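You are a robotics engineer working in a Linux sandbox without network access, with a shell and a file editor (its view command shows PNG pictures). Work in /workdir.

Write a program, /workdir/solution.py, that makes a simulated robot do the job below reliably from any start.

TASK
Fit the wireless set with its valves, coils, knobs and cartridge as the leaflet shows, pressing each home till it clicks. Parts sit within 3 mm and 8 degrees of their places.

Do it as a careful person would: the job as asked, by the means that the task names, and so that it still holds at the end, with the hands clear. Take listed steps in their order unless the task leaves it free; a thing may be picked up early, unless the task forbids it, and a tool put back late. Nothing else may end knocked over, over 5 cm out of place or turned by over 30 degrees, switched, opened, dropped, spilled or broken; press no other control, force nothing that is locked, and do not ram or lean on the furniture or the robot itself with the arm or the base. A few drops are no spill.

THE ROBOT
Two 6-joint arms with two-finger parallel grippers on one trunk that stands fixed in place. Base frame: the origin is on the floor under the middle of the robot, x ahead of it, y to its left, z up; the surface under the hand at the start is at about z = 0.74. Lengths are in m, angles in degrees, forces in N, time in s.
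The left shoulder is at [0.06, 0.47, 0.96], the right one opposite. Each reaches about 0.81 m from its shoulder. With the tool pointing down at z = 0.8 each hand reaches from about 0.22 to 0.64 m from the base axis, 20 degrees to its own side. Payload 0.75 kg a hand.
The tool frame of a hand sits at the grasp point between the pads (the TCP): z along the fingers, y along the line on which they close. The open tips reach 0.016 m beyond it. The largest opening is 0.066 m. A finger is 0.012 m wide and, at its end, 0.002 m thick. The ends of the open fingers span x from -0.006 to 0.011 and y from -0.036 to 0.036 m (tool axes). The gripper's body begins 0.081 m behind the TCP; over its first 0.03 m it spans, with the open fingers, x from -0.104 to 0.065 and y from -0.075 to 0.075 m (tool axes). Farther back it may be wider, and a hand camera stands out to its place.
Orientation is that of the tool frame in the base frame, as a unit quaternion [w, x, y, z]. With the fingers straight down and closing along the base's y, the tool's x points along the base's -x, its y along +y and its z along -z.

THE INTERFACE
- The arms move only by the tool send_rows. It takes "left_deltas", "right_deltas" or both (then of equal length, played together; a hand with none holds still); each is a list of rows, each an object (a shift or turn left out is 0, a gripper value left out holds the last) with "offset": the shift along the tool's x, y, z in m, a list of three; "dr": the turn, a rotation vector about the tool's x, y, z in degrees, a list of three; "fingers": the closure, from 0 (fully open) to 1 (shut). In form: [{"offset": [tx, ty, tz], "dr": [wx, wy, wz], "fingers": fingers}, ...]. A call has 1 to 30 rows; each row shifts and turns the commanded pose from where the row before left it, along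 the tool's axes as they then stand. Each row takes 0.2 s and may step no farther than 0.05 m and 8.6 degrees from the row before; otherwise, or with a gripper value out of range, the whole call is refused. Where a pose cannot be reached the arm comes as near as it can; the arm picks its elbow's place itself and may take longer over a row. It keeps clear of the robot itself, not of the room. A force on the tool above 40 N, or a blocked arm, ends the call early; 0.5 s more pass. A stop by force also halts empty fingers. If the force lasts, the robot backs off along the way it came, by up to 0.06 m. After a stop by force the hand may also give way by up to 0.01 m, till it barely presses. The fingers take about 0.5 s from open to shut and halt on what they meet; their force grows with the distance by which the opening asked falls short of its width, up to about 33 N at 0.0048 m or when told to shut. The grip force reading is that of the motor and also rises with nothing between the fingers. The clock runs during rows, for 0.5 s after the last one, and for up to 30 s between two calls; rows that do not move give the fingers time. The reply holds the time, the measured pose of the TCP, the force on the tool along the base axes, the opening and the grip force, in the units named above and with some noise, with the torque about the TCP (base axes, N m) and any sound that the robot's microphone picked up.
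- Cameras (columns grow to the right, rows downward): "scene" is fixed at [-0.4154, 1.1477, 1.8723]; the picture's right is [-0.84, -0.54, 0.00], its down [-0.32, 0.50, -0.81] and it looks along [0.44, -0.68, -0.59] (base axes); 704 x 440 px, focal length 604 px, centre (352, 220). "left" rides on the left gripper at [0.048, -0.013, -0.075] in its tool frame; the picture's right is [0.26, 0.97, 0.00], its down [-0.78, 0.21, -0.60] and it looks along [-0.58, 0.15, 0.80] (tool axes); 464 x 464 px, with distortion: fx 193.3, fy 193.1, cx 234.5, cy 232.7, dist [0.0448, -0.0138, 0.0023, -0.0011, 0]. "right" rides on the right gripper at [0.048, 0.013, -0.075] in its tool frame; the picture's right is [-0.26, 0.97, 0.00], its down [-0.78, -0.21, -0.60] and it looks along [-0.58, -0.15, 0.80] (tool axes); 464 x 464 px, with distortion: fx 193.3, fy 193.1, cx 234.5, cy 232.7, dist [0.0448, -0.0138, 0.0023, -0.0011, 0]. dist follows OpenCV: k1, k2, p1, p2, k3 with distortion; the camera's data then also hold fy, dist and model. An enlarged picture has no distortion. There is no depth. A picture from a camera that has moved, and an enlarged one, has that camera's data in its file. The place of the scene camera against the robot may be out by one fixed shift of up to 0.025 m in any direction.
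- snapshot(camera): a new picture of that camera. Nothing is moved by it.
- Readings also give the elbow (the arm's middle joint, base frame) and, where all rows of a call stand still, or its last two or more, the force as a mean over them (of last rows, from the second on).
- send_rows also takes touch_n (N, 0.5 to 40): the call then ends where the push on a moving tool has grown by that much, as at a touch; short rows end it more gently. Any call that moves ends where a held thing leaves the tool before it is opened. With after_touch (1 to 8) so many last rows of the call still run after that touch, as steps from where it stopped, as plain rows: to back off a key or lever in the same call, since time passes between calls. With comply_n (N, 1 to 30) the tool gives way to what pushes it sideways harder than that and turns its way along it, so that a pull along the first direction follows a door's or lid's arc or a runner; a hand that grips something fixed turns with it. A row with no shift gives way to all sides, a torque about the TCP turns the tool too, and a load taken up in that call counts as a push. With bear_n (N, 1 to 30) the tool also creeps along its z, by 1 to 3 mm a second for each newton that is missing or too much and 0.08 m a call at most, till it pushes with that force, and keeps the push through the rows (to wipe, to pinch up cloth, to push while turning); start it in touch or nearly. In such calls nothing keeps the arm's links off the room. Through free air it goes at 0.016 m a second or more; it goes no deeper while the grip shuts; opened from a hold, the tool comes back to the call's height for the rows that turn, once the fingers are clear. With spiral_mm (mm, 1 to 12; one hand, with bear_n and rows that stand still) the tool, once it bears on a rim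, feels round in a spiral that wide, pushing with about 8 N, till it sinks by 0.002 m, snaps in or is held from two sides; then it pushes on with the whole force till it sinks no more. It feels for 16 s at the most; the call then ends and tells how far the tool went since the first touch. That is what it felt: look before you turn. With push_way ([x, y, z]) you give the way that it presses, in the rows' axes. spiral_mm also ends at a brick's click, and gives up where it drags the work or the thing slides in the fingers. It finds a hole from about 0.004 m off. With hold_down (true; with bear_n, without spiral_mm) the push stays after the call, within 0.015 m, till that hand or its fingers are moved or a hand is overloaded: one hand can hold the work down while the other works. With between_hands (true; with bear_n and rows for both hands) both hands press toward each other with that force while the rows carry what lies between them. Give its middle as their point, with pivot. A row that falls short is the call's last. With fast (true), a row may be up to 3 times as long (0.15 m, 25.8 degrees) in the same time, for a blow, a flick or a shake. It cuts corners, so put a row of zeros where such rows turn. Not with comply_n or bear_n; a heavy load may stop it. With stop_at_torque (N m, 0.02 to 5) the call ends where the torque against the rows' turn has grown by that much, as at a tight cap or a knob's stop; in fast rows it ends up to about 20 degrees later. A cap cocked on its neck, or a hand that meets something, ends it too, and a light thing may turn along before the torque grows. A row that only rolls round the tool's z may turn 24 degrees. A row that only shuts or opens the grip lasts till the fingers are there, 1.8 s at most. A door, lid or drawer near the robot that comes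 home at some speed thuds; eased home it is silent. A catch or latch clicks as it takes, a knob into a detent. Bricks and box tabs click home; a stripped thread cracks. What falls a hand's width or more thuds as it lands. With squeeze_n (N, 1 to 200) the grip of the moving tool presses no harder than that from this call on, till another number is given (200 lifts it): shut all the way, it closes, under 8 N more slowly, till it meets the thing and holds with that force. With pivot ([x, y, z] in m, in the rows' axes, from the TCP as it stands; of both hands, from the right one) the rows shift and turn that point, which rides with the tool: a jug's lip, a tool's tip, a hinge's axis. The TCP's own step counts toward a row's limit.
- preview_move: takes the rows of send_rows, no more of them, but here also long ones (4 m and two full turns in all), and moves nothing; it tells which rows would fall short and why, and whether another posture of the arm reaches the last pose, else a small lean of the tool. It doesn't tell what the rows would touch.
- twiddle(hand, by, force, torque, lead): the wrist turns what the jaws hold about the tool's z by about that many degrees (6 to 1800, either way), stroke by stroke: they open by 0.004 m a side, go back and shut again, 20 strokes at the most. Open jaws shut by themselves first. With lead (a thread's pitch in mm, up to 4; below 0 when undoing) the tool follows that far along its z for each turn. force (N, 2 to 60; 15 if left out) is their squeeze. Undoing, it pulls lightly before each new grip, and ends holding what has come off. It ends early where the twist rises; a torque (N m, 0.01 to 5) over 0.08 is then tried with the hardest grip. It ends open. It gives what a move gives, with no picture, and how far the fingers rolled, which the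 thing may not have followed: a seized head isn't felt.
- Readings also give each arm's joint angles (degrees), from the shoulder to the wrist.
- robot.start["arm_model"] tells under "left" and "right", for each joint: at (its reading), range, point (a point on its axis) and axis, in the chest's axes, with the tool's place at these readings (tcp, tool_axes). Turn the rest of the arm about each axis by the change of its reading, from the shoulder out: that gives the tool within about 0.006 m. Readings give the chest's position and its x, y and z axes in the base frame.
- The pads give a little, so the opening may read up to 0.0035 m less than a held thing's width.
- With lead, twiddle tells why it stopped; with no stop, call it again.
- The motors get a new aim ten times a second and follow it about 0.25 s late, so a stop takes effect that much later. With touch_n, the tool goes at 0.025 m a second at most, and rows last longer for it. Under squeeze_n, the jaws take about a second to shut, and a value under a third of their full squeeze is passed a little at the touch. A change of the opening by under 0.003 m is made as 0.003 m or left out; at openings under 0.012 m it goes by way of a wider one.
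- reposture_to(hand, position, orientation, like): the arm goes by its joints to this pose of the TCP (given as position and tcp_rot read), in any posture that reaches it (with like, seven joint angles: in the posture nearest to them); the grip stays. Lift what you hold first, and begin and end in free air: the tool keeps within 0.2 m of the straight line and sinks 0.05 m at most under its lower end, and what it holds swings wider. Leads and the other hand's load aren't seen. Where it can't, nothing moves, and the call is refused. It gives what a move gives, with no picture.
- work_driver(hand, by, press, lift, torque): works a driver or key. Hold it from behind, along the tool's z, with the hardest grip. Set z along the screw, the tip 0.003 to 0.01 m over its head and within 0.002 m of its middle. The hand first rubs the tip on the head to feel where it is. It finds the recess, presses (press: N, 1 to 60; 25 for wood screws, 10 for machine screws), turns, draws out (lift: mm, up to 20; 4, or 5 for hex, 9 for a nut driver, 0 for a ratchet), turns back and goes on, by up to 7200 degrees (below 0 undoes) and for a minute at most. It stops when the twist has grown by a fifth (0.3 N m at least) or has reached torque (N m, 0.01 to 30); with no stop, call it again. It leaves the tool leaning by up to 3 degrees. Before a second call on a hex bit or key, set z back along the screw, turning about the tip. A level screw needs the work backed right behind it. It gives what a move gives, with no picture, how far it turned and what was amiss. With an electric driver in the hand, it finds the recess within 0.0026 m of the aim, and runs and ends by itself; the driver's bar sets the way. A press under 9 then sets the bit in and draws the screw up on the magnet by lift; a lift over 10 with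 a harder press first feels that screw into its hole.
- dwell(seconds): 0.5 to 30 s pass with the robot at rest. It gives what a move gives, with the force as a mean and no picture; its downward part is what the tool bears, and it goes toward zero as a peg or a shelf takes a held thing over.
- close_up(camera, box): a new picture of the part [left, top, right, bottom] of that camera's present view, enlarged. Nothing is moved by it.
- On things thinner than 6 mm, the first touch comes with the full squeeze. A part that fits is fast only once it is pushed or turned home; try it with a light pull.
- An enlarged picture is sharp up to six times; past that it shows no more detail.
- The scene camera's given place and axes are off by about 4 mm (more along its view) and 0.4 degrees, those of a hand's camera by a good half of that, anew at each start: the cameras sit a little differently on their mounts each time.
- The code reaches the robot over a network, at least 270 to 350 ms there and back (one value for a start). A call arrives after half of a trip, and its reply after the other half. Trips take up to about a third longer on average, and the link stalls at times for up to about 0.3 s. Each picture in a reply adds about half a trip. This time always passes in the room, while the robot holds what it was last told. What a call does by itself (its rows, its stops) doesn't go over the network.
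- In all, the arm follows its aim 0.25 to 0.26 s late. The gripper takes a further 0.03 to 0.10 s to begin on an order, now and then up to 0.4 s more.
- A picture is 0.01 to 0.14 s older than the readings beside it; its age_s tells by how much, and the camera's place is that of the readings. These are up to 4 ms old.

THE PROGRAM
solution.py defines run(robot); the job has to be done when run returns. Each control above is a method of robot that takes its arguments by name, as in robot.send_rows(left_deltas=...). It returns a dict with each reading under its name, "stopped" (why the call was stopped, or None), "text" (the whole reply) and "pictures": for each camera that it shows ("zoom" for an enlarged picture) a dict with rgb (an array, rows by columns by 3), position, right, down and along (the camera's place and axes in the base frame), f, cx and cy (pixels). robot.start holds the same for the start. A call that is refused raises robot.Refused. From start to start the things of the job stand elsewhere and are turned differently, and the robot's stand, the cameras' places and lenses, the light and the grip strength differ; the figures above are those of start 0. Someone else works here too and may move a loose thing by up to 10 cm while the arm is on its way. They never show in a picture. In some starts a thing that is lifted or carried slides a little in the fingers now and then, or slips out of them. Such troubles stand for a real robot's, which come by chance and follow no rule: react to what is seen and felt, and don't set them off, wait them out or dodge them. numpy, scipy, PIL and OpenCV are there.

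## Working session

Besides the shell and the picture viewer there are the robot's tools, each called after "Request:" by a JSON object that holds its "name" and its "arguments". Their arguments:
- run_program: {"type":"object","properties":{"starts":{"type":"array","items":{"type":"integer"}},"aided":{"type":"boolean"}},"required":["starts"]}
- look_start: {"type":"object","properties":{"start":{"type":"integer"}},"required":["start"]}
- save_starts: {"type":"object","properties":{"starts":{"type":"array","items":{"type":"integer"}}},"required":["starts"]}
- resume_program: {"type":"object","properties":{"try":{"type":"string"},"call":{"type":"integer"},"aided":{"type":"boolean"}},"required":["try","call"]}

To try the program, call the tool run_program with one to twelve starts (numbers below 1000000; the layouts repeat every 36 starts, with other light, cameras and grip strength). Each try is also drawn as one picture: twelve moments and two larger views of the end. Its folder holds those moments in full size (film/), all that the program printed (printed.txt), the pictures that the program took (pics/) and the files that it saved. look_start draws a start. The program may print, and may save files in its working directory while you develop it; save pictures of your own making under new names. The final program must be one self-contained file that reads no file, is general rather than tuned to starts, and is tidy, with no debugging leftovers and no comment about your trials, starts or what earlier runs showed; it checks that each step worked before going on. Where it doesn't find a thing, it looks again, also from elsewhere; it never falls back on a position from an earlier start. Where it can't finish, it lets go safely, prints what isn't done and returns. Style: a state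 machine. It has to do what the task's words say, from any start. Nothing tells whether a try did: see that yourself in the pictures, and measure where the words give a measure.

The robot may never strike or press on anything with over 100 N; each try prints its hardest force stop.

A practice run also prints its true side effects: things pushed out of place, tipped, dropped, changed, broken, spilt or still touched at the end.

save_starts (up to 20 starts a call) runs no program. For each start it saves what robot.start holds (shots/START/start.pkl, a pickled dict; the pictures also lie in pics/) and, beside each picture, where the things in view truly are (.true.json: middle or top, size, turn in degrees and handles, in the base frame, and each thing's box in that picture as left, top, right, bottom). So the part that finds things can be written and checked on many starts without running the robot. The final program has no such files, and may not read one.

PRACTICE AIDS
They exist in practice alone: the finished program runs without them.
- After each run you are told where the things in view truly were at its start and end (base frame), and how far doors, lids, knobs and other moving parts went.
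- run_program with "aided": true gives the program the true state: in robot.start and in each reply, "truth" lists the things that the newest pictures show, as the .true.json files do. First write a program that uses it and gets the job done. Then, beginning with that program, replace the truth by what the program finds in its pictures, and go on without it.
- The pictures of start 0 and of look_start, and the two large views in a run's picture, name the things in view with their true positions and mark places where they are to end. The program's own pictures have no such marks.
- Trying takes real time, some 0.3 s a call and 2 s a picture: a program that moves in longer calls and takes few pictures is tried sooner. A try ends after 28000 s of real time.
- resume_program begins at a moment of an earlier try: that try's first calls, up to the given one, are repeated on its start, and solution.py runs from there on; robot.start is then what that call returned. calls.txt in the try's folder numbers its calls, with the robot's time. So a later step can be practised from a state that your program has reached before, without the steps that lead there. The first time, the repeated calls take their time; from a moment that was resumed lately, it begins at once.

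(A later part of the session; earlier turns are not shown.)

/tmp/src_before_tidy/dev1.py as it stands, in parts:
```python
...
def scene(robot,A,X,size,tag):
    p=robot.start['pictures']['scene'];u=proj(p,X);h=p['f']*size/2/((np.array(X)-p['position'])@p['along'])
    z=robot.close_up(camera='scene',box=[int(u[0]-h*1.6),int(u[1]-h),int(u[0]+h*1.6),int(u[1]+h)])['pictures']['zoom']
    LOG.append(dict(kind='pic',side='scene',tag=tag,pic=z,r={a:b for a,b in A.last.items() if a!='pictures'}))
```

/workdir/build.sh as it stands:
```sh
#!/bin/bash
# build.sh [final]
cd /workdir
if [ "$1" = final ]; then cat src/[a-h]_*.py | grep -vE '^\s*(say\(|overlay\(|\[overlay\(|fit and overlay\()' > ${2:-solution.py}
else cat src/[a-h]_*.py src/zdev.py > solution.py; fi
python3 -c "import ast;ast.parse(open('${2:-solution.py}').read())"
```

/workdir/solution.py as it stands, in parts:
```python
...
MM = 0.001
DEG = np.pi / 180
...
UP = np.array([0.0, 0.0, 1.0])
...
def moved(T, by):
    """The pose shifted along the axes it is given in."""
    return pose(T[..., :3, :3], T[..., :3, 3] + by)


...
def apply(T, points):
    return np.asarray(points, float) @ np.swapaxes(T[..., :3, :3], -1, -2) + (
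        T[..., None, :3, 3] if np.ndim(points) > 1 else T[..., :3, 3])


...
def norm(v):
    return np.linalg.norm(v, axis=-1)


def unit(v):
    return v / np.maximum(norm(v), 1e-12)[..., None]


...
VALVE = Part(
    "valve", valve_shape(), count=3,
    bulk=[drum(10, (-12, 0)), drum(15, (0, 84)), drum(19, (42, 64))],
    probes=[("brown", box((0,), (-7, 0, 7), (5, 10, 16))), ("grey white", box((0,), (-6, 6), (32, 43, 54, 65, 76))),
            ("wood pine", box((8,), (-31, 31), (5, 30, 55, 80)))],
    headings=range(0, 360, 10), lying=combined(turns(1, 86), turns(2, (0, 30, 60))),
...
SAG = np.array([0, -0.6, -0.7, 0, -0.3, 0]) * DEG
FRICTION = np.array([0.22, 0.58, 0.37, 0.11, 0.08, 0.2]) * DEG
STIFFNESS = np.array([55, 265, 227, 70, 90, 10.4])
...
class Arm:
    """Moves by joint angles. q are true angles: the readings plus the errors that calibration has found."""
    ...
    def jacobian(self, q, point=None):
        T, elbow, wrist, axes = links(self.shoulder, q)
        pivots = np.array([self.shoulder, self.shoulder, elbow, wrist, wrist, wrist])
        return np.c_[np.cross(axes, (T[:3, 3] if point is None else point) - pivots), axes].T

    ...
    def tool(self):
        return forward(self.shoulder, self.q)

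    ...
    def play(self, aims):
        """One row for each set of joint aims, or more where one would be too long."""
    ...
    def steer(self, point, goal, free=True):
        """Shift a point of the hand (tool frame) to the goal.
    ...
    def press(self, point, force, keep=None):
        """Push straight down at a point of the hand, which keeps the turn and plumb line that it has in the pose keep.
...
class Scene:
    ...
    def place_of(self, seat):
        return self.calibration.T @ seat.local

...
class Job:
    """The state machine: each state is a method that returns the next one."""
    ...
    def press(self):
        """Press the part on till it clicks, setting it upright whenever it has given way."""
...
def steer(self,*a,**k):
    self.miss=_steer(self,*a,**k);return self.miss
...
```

```bash
cd /workdir && cat /tmp/mk.py; cat sm.py; cat src/zdev.py; ls runs | tail -40
```

```text
import pickle,sys
V=pickle.load(open('/workdir/runs/045_start55/views.pkl','rb'))
s=open('/workdir/v/solution_045.py').read()
s+='\nERRORS=%r\n'%V[402]['errors'].tolist()+'''
def run(robot):
    arm=Arm(robot,'right');arm.errors=np.array(ERRORS);arm.aim=arm.read+np.array([0.2,-0.3,-0.8,-0.8,-0.3,0.9])*DEG
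    def truth(label):
        T=robot.snapshot(camera='right')['truth'];T=T['things'] if isinstance(T,dict) else T
        t=min([t for t in T if 'valve' in t['name']],key=lambda t:norm(np.array(t['centre'])-(0.49,-0.176,0.857)))
        print(label,np.array(t['centre'])*1000,'tilt',t['tilt'],t['foot_top_z'],'tcp',arm.tool[:3,3]/MM,arm.force,arm.clicked)
    tip=apply(inverse(arm.tool),np.array([0.49,-0.176,0.81]))
    truth('start')
'''+sys.argv[1]
open('/workdir/solution.py','w').write(s)
#!/usr/bin/env python3
import sys,glob,re
for d in sorted(glob.glob('/workdir/runs/%s_*'%sys.argv[1]),key=lambda s:int(s.split('start')[1])):
    o=[];n=0;last=''
    for l in open(d+'/trace.txt'):
        w=l.split()
        if not w: continue
        if w[0]=='MOVE': t=('>' if 'transfer' in l else '~' if 'drag' in l else '')+w[1][0].upper()+re.search('left|right',l).group()[0]; o.append(' '+t)
        elif w[0]=='ENTRY': o.append('e')
        elif w[0]=='PRESSED': o.append('*' if 'True' in l else 'p')
        elif w[0]=='STATE' and w[1] in('push_home','search','relocate','inspect','lay_down','drag'): o.append({'push_home':'P','search':'S','relocate':'L','inspect':' I','lay_down':'_','drag':'~'}[w[1]])
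        elif w[0]=='CHECK':
            v=re.findall(r'-?\d+\.\d*',l.split('[')[1].split(']')[0]);m=float(l.split('merit')[1].split()[0])
            if m<.5 or abs(float(v[2]))>3 or 'False' in l: o.append('(z%s m%.2f%s)'%(v[2],m,'' if 'True' in l else ' no'))
        elif w[0]=='TROUBLE': o.append(' !'+re.sub('the | commanded.*|stopped in row','',l[8:].strip())[:70]+'!')
        elif w[0]=='reply' and('thud' in l or 'pop' in l): o.append('[%s]'%('thud' if 'thud' in l else 'pop'))
        elif w[0]=='cpu': o.append(' cpu%.0f'%float(w[1]))
    s=re.sub(r'(.)\1{3,}',lambda m:'%s×%d'%(m.group(1),len(m.group(0))),''.join(o));s=re.sub(r'(( ![^!]*!)\2{2,})',lambda m:'%s×%d'%(m.group(2),len(m.group(1))//len(m.group(2))),s)
    print(d.split('/')[-1],s,'|',open(d+'/printed.txt').read().strip().replace('\n',' / ')[-600:])


# ---- development hooks
import pickle, time, sys, traceback
np.set_printoptions(precision=1,suppress=True,linewidth=170)
LOG=[];T0=time.process_time()
def mm(T): s=to_step(T);return np.r_[s[:3]/MM,s[3:]/DEG]
def say(*a): print(*a,file=open('trace.txt','a'))
_look=Arm.look
def look(self,at=None,size=0.0):
    v=_look(self,at,size);v.n=len(LOG);LOG.append(dict(side=self.side,read=v.read,errors=self.errors.copy(),width=v.width,T=v.T,f=v.f,centre=v.centre,jpg=cv2.imencode('.jpg',v.rgb,[1,96])[1]));return v
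Arm.look=look
def overlay(name,view,pairs):
    LOG[view.n]['poses']=[T for _,T,_ in pairs]
    im=np.ascontiguousarray(view.rgb.copy())
    for shape,T,others in pairs:
        e=Edges(view,shape,T,others)
        if len(e.points)<2: continue
        at,sure=e.search(T,2.5)
        for a,b,s in zip(e.pixels(T),at,sure):
            x,y=np.rint(a).astype(int);im[max(y,0):y+1,max(x,0):x+2]=(0,255,255) if s>.3 and norm(a-b)<1.5 else (255,0,255)
    cv2.imwrite('o%03d_%s.jpg'%(view.n,name.replace(' ','')),im[...,::-1])
_measure=Scene.measure
def measure(self,arm,kind,guess,thing=None):
    v,f=_measure(self,arm,kind,guess,thing);LOG[v.n].update(kind=kind.name,guess=guess,fit=f.T,merit=merit(f),bodies=[(k.name,T) for k,T in self.bodies(thing)])
    say('  measure',v.n,kind.name,apply(f.T,kind.middle)/MM,'merit %.2f'%merit(f),'known' if thing else '');overlay(kind.name,v,[(kind.shape,f.T,self.others(v,thing))]);return v,f
Scene.measure=measure
_cal=Scene.calibrate
def calibrate(self,views,fit):
    d=mm(inverse(self.calibration.T)@fit.T) if self.calibration.places else 0;_cal(self,views,fit);say('  calib',views[0].n,views[0].arm.side,'%.2f %d'%(fit.support,fit.count),d,views[0].arm.errors/np.r_[[DEG]*6,[MM]*3,[DEG]*3])
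Scene.calibrate=calibrate
MOVES=[]
_call=Arm.call
def call(self,control,**k):
    r=_call(self,control,**k)
    extra=[l for l in r['text'].splitlines() if l.startswith(('heard','stopped')) or 'reach' in l]
    if extra: say('  reply',extra)
    return r
Arm.call=call
_note=Arm.note
def note(self,reply):
    _note(self,reply);self.time=reply['time'];self.force=np.array(reply.get(self.side + "_mean force", reply[self.side + "_wrist_force"]))
    if hasattr(self,'aim'):
        f=sys._getframe(2);names=[]
        while f and len(names)<4: names.append(f.f_code.co_name);f=f.f_back
        MOVES.append(dict(side=self.side,t=self.time,aim=self.aim.copy(),read=self.read.copy(),lead=SAG,force=self.force,width=self.width,names=names))
Arm.note=note
_run=run
def run(robot):
    try: _run(robot)
    except Exception: traceback.print_exc(file=sys.stdout)
    finally: pickle.dump(LOG,open('views.pkl','wb'));pickle.dump(MOVES,open('moves.pkl','wb'));say('cpu',time.process_time()-T0)
PLANS=[]
_pinit=Planner.__init__
def pinit(self,scene,arms,things,seats):
    PLANS.append(dict(things=[(t.kind.name,t.T,scene.seats.index(t.seat) if t.seat else None) for t in scene.things],home=[s.home for s in scene.seats],bounds=scene.bounds.copy(),place=scene.calibration.places[-1],
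        arms=[(a.errors.copy(),a.read.copy(),list(a.mishaps)) for a in arms],pick=[scene.things.index(t) for t in things],seats=[scene.seats.index(s) for s in seats]))
    pickle.dump(PLANS,open('plans.pkl','wb'));say('  planner',len(PLANS)-1);_pinit(self,scene,arms,things,seats)
Planner.__init__=pinit
_steer=Arm.steer
def steer(self,*a,**k):
    self.miss=_steer(self,*a,**k);return self.miss
Arm.steer=steer
041_start5
041_start65
042_start36
042_start37
042_start39
042_start40
042_start41
042_start42
042_start43
042_start44
043_start45
043_start46
043_start47
043_start48
043_start49
043_start50
043_start51
043_start52
044_start45
045_start45
045_start53
045_start54
045_start55
045_start56
045_start57
045_start58
045_start59
046_start46
046_start52
047_start60
047_start61
047_start62
047_start63
047_start64
047_start66
047_start67
047_start68
048_start55
049_start55
050_start55
```

```bash
cd /workdir && ls runs/047_start61 | grep -v '^o[0-9]' ; cat leantest.py | head -40; cat known.py | head -30; grep -n "next_seats" -A12 src/e_scene.py | head -40
```

```text
calls.txt
film
film.png
moves.pkl
pics
plans.pkl
printed.txt
solution.py
trace.txt
views.pkl
from devlib import *
import re
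np.set_printoptions(precision=1,suppress=True,linewidth=170)
def lean_of(vs,place,others):
    leans=box(*[np.arange(-6,6.1,0.5)]*2,(0,))*DEG
    pivot=place@pose(p=(0,0,-5*MM));poses=pivot@from_step(np.c_[0*leans,leans])@pose(p=(0,0,5.3*MM))
    e=Edges(vs[-1],VALVE.shape,place,others)
    if len(e.points)<4: return None
    sc=np.average(e.agreement(e.pixels(poses),1.4),1,e.weights);best=poses[sc.argmax()]
    return Fit(vs,VALVE.shape,best,np.repeat([0.4*MM,0.4*MM,2*DEG],(2,1,3)),others,1.2*MM)
for run in sys.argv[1:]:
    for d in sorted(glob.glob('runs/%s*'%run)):
        arms,V=views(d[5:]);st='';res={}
        for l in open(d+'/trace.txt'):
            if l.startswith('STATE'): st=l.split()[1]
            if 'CHECK valve' in l and 'True' in l:
                n=int(l.split()[2]);T,radio=V[n].d['poses'];k=np.argmin(norm((radio@VALVE.seats)[:,:3,3]-T[:3,3]))
                others=[hand(V[n]),(RADIO.shape,radio)]
                f=lean_of([V[n-1],V[n]],radio@VALVE.seats[k],others)
                if f: res.setdefault(k,[]).append('%s%+.1f%+.1f(%.0f)'%(st[0],*((apply(f.T,VALVE.middle)-apply(radio@VALVE.seats[k],VALVE.middle))[:2]/MM),100*merit(f)))
        print(d[5:],' | '.join(' '.join(res.get(k,[])) for k in range(3)))
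from devlib import *
import sys
for d in sorted(sum([glob.glob('runs/%s_*'%a) for a in sys.argv[1:]],[]),key=lambda s:(s[5:8],int(s.split('start')[1]))):
    n=int(d.split('start')[1]);P=pickle.load(open(d+'/plans.pkl','rb'));tr=truth(n%36);o=[]
    for which in (0,-1):
        s=''
        for name in('cartridge rest','coil block','valve block','leaflet'):
            t=[np.array(t['centre']) for t in tr if t['name']==name];K={k.name:k for k in KINDS}[name]
            f=[apply(T,K.middle) for nm,T,_ in P[which]['things'] if nm==name]
            s+=' %s:'%name[:3]+(','.join('%.0f'%(norm((p-t[0])[:2])/MM) if t else '?' for p in f) or '--')
        o.append(s)
    print(d[5:],' |'.join(o))
61:    def next_seats(self):
62-        """The unfinished seats of the leaflet's first unfinished step."""
63-        steps = ([seat for seat in self.seats if seat.kind in step and not seat.home] for step in STEPS)
64-        return next((seats for seats in steps if seats), [])
65-
66-    def put(self, thing, seat, offset):
67-        """Note that a part stands in this seat."""
68-        thing.base, thing.local = lambda: self.calibration.T, seat.local @ offset
69-        thing.seat, seat.thing, seat.vacated = seat, thing, False
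70-
71-    def vacate(self, seat):
72-        """Note that the part in this seat counts as loose again."""
73-        seat.thing.seat, seat.thing, seat.vacated, seat.pushes = None, None, True, 0
```

```bash
cd /workdir && cat src/e_scene.py
```

```text
# ---------------------------------------------------------------- what is where

class Thing:
    """Its pose is kept against what it was seen from or is fixed to, so that it gains from later calibration."""

    def __init__(self, kind):
        self.kind, self.range, self.merit, self.seat = kind, np.inf, 0.0, None

    def fix(self, base, T):
        self.base, self.local = base, inverse(base()) @ T

    def sighted(self, view, fit):
        sight = fit.T[:3, 3] - view.T[:3, 3]
        onto_table = sight * (TABLE_Z - fit.T[2, 3]) / sight[2] * (self.kind in BLOCKS)
        self.fix(lambda: view.arm.camera(view.read, view.arm.errors), moved(fit.T, onto_table))
        self.range, self.merit = norm(self.middle - view.T[:3, 3]), merit(fit, self.kind.enough)

    @property
    def T(self):
        return self.base() @ self.local

    @property
    def middle(self):
        return apply(self.T, self.kind.middle)

    def is_double_of(self, other):
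        """Whether this is just another reading of that thing."""
        offset = apply(inverse(other.T), self.middle) - other.kind.middle
        inside = np.abs(offset) < np.ptp(other.kind.shape.corners, axis=0) / 2
        if self.kind in PARTS:
            return self.kind is other.kind and not self.seat and inside.all()
        return self.kind is other.kind or self.kind in BLOCKS and other.kind in BLOCKS and inside[:2].all()


class Seat:
    """A place in the set for one part. It is home once it has clicked, unless it is seen to stand proud."""

    def __init__(self, kind, local):
        self.kind, self.local, self.thing = kind, local, None
        self.clicked, self.proud, self.vacated, self.pushes = False, False, False, 0

    @property
    def home(self):
        return self.clicked and not self.proud


class Scene:
    """The set, the table's bounds (near, far, right, left) and the things found so far."""

    def __init__(self, arms):
        self.calibration, self.things = Calibration(arms), []
        self.seats = [Seat(kind, local) for kind in PARTS for local in kind.seats]
        self.bounds, self.bound_ranges = np.array([0.17, 0.83, -0.7, 0.5]), np.full(4, np.inf)
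        self.doubted = False

    def place_of(self, seat):
        return self.calibration.T @ seat.local

    def next_seats(self):
        """The unfinished seats of the leaflet's first unfinished step."""
        steps = ([seat for seat in self.seats if seat.kind in step and not seat.home] for step in STEPS)
        return next((seats for seats in steps if seats), [])

    def put(self, thing, seat, offset):
        """Note that a part stands in this seat."""
        thing.base, thing.local = lambda: self.calibration.T, seat.local @ offset
        thing.seat, seat.thing, seat.vacated = seat, thing, False

    def vacate(self, seat):
        """Note that the part in this seat counts as loose again."""
        seat.thing.seat, seat.thing, seat.vacated, seat.pushes = None, None, True, 0

    def lacks(self, kind):
        return sum(thing.kind is kind for thing in self.things) < kind.count

    def loose(self, kind):
        return [thing for thing in self.things if thing.kind is kind and thing.seat is None]

    def bodies(self, without=None):
        """The kinds and poses of all that is known, but for one thing or a list of them."""
        return ([(RADIO, self.calibration.T)] if self.calibration.places else []) + [
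            (thing.kind, thing.T) for thing in self.things if thing not in np.ravel(without)]

    def room(self, without=None, filled=()):
        return Room(self.bodies(without) + [(seat.kind, self.place_of(seat)) for seat in filled], self.bounds)

    def others(self, view, without=None, radio=None):
        """The shapes that may hide something in this view or lie behind it; radio is where the view shows the set."""
        amend = np.eye(4) if radio is None else radio @ inverse(self.calibration.T)
        return [(gripper_shape(view.width), view.T @ inverse(view.arm.mount))] + [
            (kind.shape, amend @ T) for kind, T in self.bodies(without) if kind is not without]

    def hidden(self, view, kinds):
        """The pixels taken up by the hand, the seated parts and all things of these kinds."""
        return view.covered(self.others(view)[:1] + [(kind.envelope, T) for kind, T in self.bodies() if kind in kinds]
                            + [(thing.kind.envelope, thing.T) for thing in self.things if thing.seat])

    def fit_set(self, views, guess, doubt):
        """The set's pose in views taken from one place, from a guess that is good to doubt (mm)."""
        others = self.others(views[0], RADIO)
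        seen = Edges(views[0], RADIO.shape, guess, others).points
        frame = guess @ pose(p=seen.mean(0) if len(seen) else RADIO.middle)
        return match(views, RADIO, guess, doubt * np.array([1, 1, 0.7, 0.2, 0.2, 0.25]), others, frame)

    def calibrate(self, views, fit):
        arm, T = views[0].arm, fit.T
        jump = norm(apply(T, RADIO.middle) - apply(self.calibration.T, RADIO.middle)) if self.calibration.places else 0
        fit = Fit(views, RADIO.shape, T, [0.03] * 3 + [0.1] * 3, self.others(views[0], RADIO), 1.5 * MM)
        self.calibration.add(views[0], fit, set_moved=self.calibration.count(arm) > 1 and jump > 30 * MM)
        for view in views:
            view.T = arm.camera(view.read, arm.errors)

    def sight_set(self, view):
        """Find the set in a whole view and calibrate on it; tells whether it showed."""
        hidden, fits = self.hidden(view, ()), []
        if self.calibration.places:
            if colour_score(view, RADIO, self.calibration.T, hidden)[1].mean() < 0.15:
                return False
            fits.append(self.fit_set([view], self.calibration.T, 10 if self.calibration.count(view.arm) else 22))
        if not fits or fits[0].support < 0.7:
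            guesses = [fit.T for fit in fits] + candidates(view, RADIO, hidden, (0.2, 0.7, -0.4, 0.3))
            fits += [self.fit_set([view], guess, 12) for guess in guesses]
        fit, views = max(fits, key=merit, default=None), [view]
        if fit and fit.support > 0.5 and fit.count > 70:
            views.append(view.arm.look(apply(fit.T, fit.edges[0].points.mean(0)), 0.3))
            fit = self.fit_set(views, fit.T, 4)
            if fit.support > 0.65:
                self.calibrate(views, fit)
                return True
        return False

    def sight_round(self, arm, point, size, last=None):
        """A whole and an enlarged view of a place on the set, and the set's pose in them.

        last is the pose as it was just seen from nearby; it stands where little of the set shows.
        """
        views = [arm.look(), arm.look(point, size)]
        if last is not None:
            spread, frame = np.repeat([1.5 * MM, 0.6 * DEG], 3), pose(p=point)
            fit = Fit(views, RADIO.shape, last, spread, self.others(views[0], RADIO, last), 2.5 * MM, frame)
            say('   set tracked', views[0].n, mm(inverse(frame) @ fit.T @ inverse(last) @ frame), '%.2f %d' % (fit.support, fit.count))
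            if fit.support > 0.6:
                return views, fit.T
        guess = self.calibration.T if last is None else last
        fit = self.fit_set(views, guess, 7)
        if fit.support < 0.6:
            fit = max(fit, self.fit_set(views, self.calibration.T, 14), key=merit)
        say('   set', views[0].n, mm(inverse(self.calibration.T) @ fit.T), '%.2f %d' % (fit.support, fit.count))
        near = norm(apply(fit.T @ inverse(guess), point) - point) < 35 * MM
        if near and fit.count > 30 and fit.support > np.interp(fit.count, (30, 50, 120), (0.8, 0.6, 0.45)):
            return views, fit.T
        due = len(Edges(views[0], RADIO.shape, guess, self.others(views[0], RADIO, guess)).points)
        if due > 100 and (last is None or not near or fit.support < 0.25):
            self.doubted = True
            raise Trouble("the set is not where it was")
        return views, guess

    def sight_edges(self, view):
        """Update those bounds of the table that this view shows from nearer than before."""
        lines = np.arange(0.05, 1.05, 5 * MM), np.arange(-0.85, 0.65, 5 * MM)
        grid, eye = box(*lines, (TABLE_Z,)).reshape(len(lines[0]), -1, 3), view.T[:3, 3]
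        wood = view.read_off(np.where(self.hidden(view, KINDS), np.nan, view.likeness("wood pine brown")), grid)
        wood[norm(grid - eye) > 0.65] = np.nan
        for k, (axis, outward, least) in enumerate(((0, -1, -0.33), (0, 1, 0.78), (1, -1, 0.55), (1, 1, 0.4))):
            low, high = self.bounds[2:] if axis == 0 else self.bounds[:2]
            strip = np.compress((lines[1 - axis] > low + 0.04) & (lines[1 - axis] < high - 0.04), wood, 1 - axis)
            seen = np.isfinite(strip).sum(1 - axis)
            share = np.where(seen > 15, np.nansum(strip, 1 - axis) / np.maximum(seen, 1), np.nan)
            step = np.nan_to_num(np.convolve(share, np.repeat([-1, 1], 4) * outward / 4, "same"))
            step *= (lines[axis] * outward > least) & (np.roll(share, -3 * outward) < 0.15)
            edge = lines[axis][step.argmax()] - 2.5 * MM
            distance = np.hypot(edge - eye[axis], eye[2] - TABLE_Z)
            if step.max() > 0.5 and distance < self.bound_ranges[k]:
                self.bounds[k], self.bound_ranges[k] = edge, distance

    def measure(self, arm, kind, guess, thing=None):
        """An enlarged view of a thing that lies about here, and its best fit."""
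        view, tilt = arm.look(apply(guess, kind.middle), 1.5 * kind.size + 0.02), 8 if kind is VALVE else 2
        ignored = [other for other in self.things if other is thing or kind in BLOCKS and other.kind in BLOCKS]
        return view, match([view], kind, guess, (9, 9, 5, tilt, tilt, 10), self.others(view, ignored))

    def confirm(self, arm, thing):
        """Measure a part anew; tells whether it is still there."""
        view, fit = self.measure(arm, thing.kind, thing.T, thing)
        if merit(fit) < 0.6:
            askew = match([view], thing.kind, thing.T, (9, 9, 10, 20, 20, 10), self.others(view, thing))
            fit = max(fit, askew, key=merit)
            say('  loosely %.2f' % merit(fit))
        if merit(fit) > 0.48:
            thing.sighted(view, fit)
        return merit(fit) > 0.48

    def observe(self, arm, wanted=()):
        """Look from where the arm is: refit what is in sight, add what is new and forget what is gone."""
        view = arm.look()
        self.sight_set(view)
        if not self.calibration.count(arm):
            return
        for kind in KINDS[1:]:
            larger = [RADIO] if kind is LEAFLET else [RADIO, LEAFLET] + BLOCKS[:2] * (kind is BLOCKS[2])
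            seen = [self.follow_up(view, kind, guess)
                    for guess in candidates(view, kind, self.hidden(view, larger), self.bounds)]
            for thing in self.loose(kind):
                if thing not in seen and self.is_gone(view, thing):
                    self.things.remove(thing)
        for kind in wanted:
            self.find_seated(view, kind)
            self.find_strays(view, kind)
        ranked, self.things = sorted(self.things, key=lambda thing: -thing.merit), []
        for thing in ranked:
            if not any(thing.is_double_of(better) for better in self.things):
                self.things.append(thing)
        self.sight_edges(view)

    def follow_up(self, view, kind, guess):
        """The thing at a pose that the view suggests, if there is one; it is measured where that may tell more."""
        middle, eye = apply(guess, kind.middle), view.T[:3, 3]
        thing = next((t for t in self.loose(kind) if norm(t.middle - middle) < 0.35 * kind.size), None)
        if thing:
            farthest = max(0.8 * thing.range, 0.4 * (thing.merit < 0.7))
            least = thing.merit * (0.8 if kind in PARTS or norm(middle - eye) < 0.8 * thing.range else 1)
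        else:
            farthest, least = min(0.55, 2.5 * (eye[2] - TABLE_Z)), 0.45
        if norm(middle - eye) < farthest:
            zoom, fit = self.measure(view.arm, kind, guess, thing)
            if merit(fit, kind.enough) > least:
                if not thing:
                    thing = Thing(kind)
                    self.things.append(thing)
                thing.sighted(zoom, fit)
        return thing

    def is_gone(self, view, thing):
        """Whether the thing fails to show where this view has a clear sight of its place."""
        names, points = thing.kind.probes[0]
        if norm(thing.middle - view.T[:3, 3]) > 0.3:
            return False
        layer = np.where(view.covered(self.others(view, thing)), 1, view.likeness(names))
        faded = np.nan_to_num(view.read_off(layer, apply(thing.T, points)), nan=1).mean() < 0.2
        return faded and (thing.kind in PARTS or merit(self.measure(view.arm, thing.kind, thing.T, thing)[1]) < 0.5)

    def find_seated(self, view, kind):
        """Look whether a missing part still stands in the seat where it was left."""
        for seat in self.seats:
            place = self.place_of(seat)
            if seat.kind is kind and seat.vacated and self.lacks(kind) and norm(place[:3, 3] - view.T[:3, 3]) < 0.3:
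                zoom = view.arm.look(apply(place, kind.middle), 1.5 * kind.size + 0.02)
                guess = moved(place, kind.travel / 2 * UP)
                fit = match([zoom], kind, guess, (4, 4, 6, 4, 4, 4), self.others(zoom), place)
                say('  seated?', zoom.n, kind.name, mm(inverse(place) @ fit.T), 'merit %.2f' % merit(fit))
                if merit(fit) > 0.6:
                    self.things.append(Thing(kind))
                    self.things[-1].sighted(zoom, fit)
                    self.put(self.things[-1], seat, inverse(place) @ fit.T)

    def find_strays(self, view, kind):
        """Look for a missing part that lies askew or on top of something."""
        room, eye = self.room(), view.T[:3, 3]
        known, points = self.others(view), []
        for ray in odd_spots(view, kind, known, self.hidden(view, [LEAFLET])):
            line = eye + np.arange(0.08, 0.5, 2 * MM)[:, None] * ray
            gaps = np.minimum(room.gaps(line), line[:, 2] - TABLE_Z)
            near = (gaps < kind.tell_height) & (np.minimum.accumulate(gaps) > 0)
            if ray[2] < -0.3:
                points += [point for point in line[1:][near[1:] & ~near[:-1]] if self.on_table(point[None], 0)]
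        for point in points[:5]:
            if self.lacks(kind):
                zoom = view.arm.look(point, 1.2 * kind.size + 2 * norm(kind.tell - kind.middle) + 0.02)
                fit = match_any_way(zoom, kind, unit(point - eye), point[2] - kind.tell_height, self.others(zoom))
                say('  stray', zoom.n, kind.name, point / MM, fit and apply(fit.T, kind.middle) / MM, fit and 'tilt %.0f merit %.2f' % (np.arccos(fit.T[2, 2]) / DEG, merit(fit)))
                fit and overlay('stray', zoom, [(kind.shape, fit.T, self.others(zoom))])
                if fit and merit(fit) > 0.52:
                    self.things.append(Thing(kind))
                    self.things[-1].sighted(zoom, fit)

    def on_table(self, points, margin):
        return np.all((points[:, :2] > self.bounds[::2] + margin) & (points[:, :2] < self.bounds[1::2] - margin))

    def free_spots(self, room, kind):
        """Resting poses for a part, well clear of everything."""
        x0, x1, y0, y1 = self.bounds + np.array([1, -1, 1, -1]) * (kind.size / 2 + 15 * MM)
        points = box(np.arange(x0, min(x1, 0.62), 0.02), np.arange(y0, y1, 0.02), (TABLE_Z + 0.01,))
        gaps, spots = room.gaps(points) - kind.size / 2, []
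        while len(points) and gaps.max() > 12 * MM and len(spots) < 50:
            spots.append(points[np.argmax(np.minimum(gaps, 0.05) - 0.1 * np.abs(points[:, 1]))] * (1, 1, 0))
            apart = norm(points[:, :2] - spots[-1][:2]) > 0.03 + 0.1 * abs(spots[-1][1])
            points, gaps = points[apart], gaps[apart]
        rests = kind.resting(combined(all_round(12 if len(kind.headings) > 1 else 6), kind.lying))
        return moved(rests, np.reshape(spots, (-1, 1, 3))).reshape(-1, 4, 4)
```

```bash
cd /workdir
cat > src/x6.py <<'E'

STEPS=[(VALVE,)]
RNG=np.random.default_rng(int(time.time()))
_bear=Arm.bear_down
def bear(self,point,most,way,aside=0):
    self.keep=moved(self.tool,aside);self.before=self.tool;_bear(self,point,most,way,aside)
Arm.bear_down=bear
def stir(arm,tip,force,radius,rows=16,turns=2):
    J=arm.jacobian(arm.q,apply(arm.tool,tip))[:3];C=(J/STIFFNESS)@J.T
    a=np.linspace(0,2*np.pi*turns,rows);r=radius*np.linspace(1,0,rows)
    f=np.c_[r*np.cos(a),r*np.sin(a)]@np.linalg.inv(C[:2,:2])
    give=arm.give(arm.q,tip,force)
    base=arm.read+SAG+give+np.clip(give,-FRICTION,FRICTION)*(np.arange(6)==1)
    aims=base+f@J[:2]/STIFFNESS
    arm.play(np.vstack([np.linspace(arm.aim,base,4)[1:],aims,base]))
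    return np.abs(f).max()
_let=Job.let_go
def let_go(self):
    arm,thing=self.arm,self.held
    if not arm.clicked: return _let(self)
    seat=self.scene.place_of(self.move.seat)[:3,3];radial=unit((seat-arm.shoulder)*(1,1,0));B=np.array([radial,np.cross(UP,radial),UP])
    tcp0=arm.before[:3,3]
    def truth(label):
        T=arm.robot.snapshot(camera=arm.side)['truth'];T=T['things'] if isinstance(T,dict) else T
        vs=[t for t in T if 'valve' in t['name'] and 'block' not in t['name']];S=[t for t in T if 'set' in t['name'] or 'radio' in t['name']]
        t=min(vs,key=lambda t:norm(np.array(t['centre'])-seat))
        print('%-10s'%label,np.array(t['centre'])*1000,'tilt',t['tilt'],t['foot_top_z'],'tcp r,t,z',B@(arm.tool[:3,3]-tcp0)/MM,arm.force,'w %.1f'%(arm.width/MM),arm.clicked)
    tip=apply(thing.local,VALVE.tip)
    print('VALVE',arm.side,'radial',radial[:2]*10,'lever %.0f'%((arm.tool[2,3]-apply(arm.tool,tip)[2])/MM),'tilt %.0f'%(np.arccos(-arm.tool[2,2])/DEG),'closing',B@arm.tool[:3,1]*10,'keep',B@(arm.keep[:3,3]-tcp0)/MM)
    truth('click')
    keep=arm.keep
    for k,v in enumerate(RNG.permutation(4)):
        if k:
            keep=arm.tool;a=RNG.uniform(0,2*np.pi);by=np.array([np.cos(a),np.sin(a),0])*4*MM
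            arm.press(tip,5)
            for _ in range(2): arm.steer(np.zeros(3),keep[:3,3]+by*(1+_*0.3),free=False)
            arm.press(tip,1);truth(' perturb')
        if v==0:
            for _ in range(2): arm.press(tip,22,moved(keep,(keep[:3,3]-arm.tool[:3,3])*(1,1,0)))
        elif v==1: stir(arm,tip,22,6*MM)
        elif v==2: stir(arm,tip,22,12*MM,24,3)
        else:
            for _ in range(2): arm.press(tip,22)
        arm.press(tip,1);arm.press(tip,0)
        truth('  '+['return','stir6','stir12','hold'][v])
    state=_let(self);truth('released');return state
Job.let_go=let_go
Job.inspect=lambda self:self.finish
E
grep -n "STEPS" src/[a-h]_*.py; ./build.sh; cat src/x6.py >> solution.py; python3 -c "import ast;ast.parse(open('solution.py').read())"
```

```text
src/c_models.py:300:STEPS = [[CARTRIDGE], [KNOB], [coil_kind("red coil", RED, "red"), coil_kind("green coil", GREEN, "green")], [VALVE]]
src/c_models.py:301:PARTS = [kind for step in STEPS for kind in step]
src/e_scene.py:63:        steps = ([seat for seat in self.seats if seat.kind in step and not seat.home] for step in STEPS)
```

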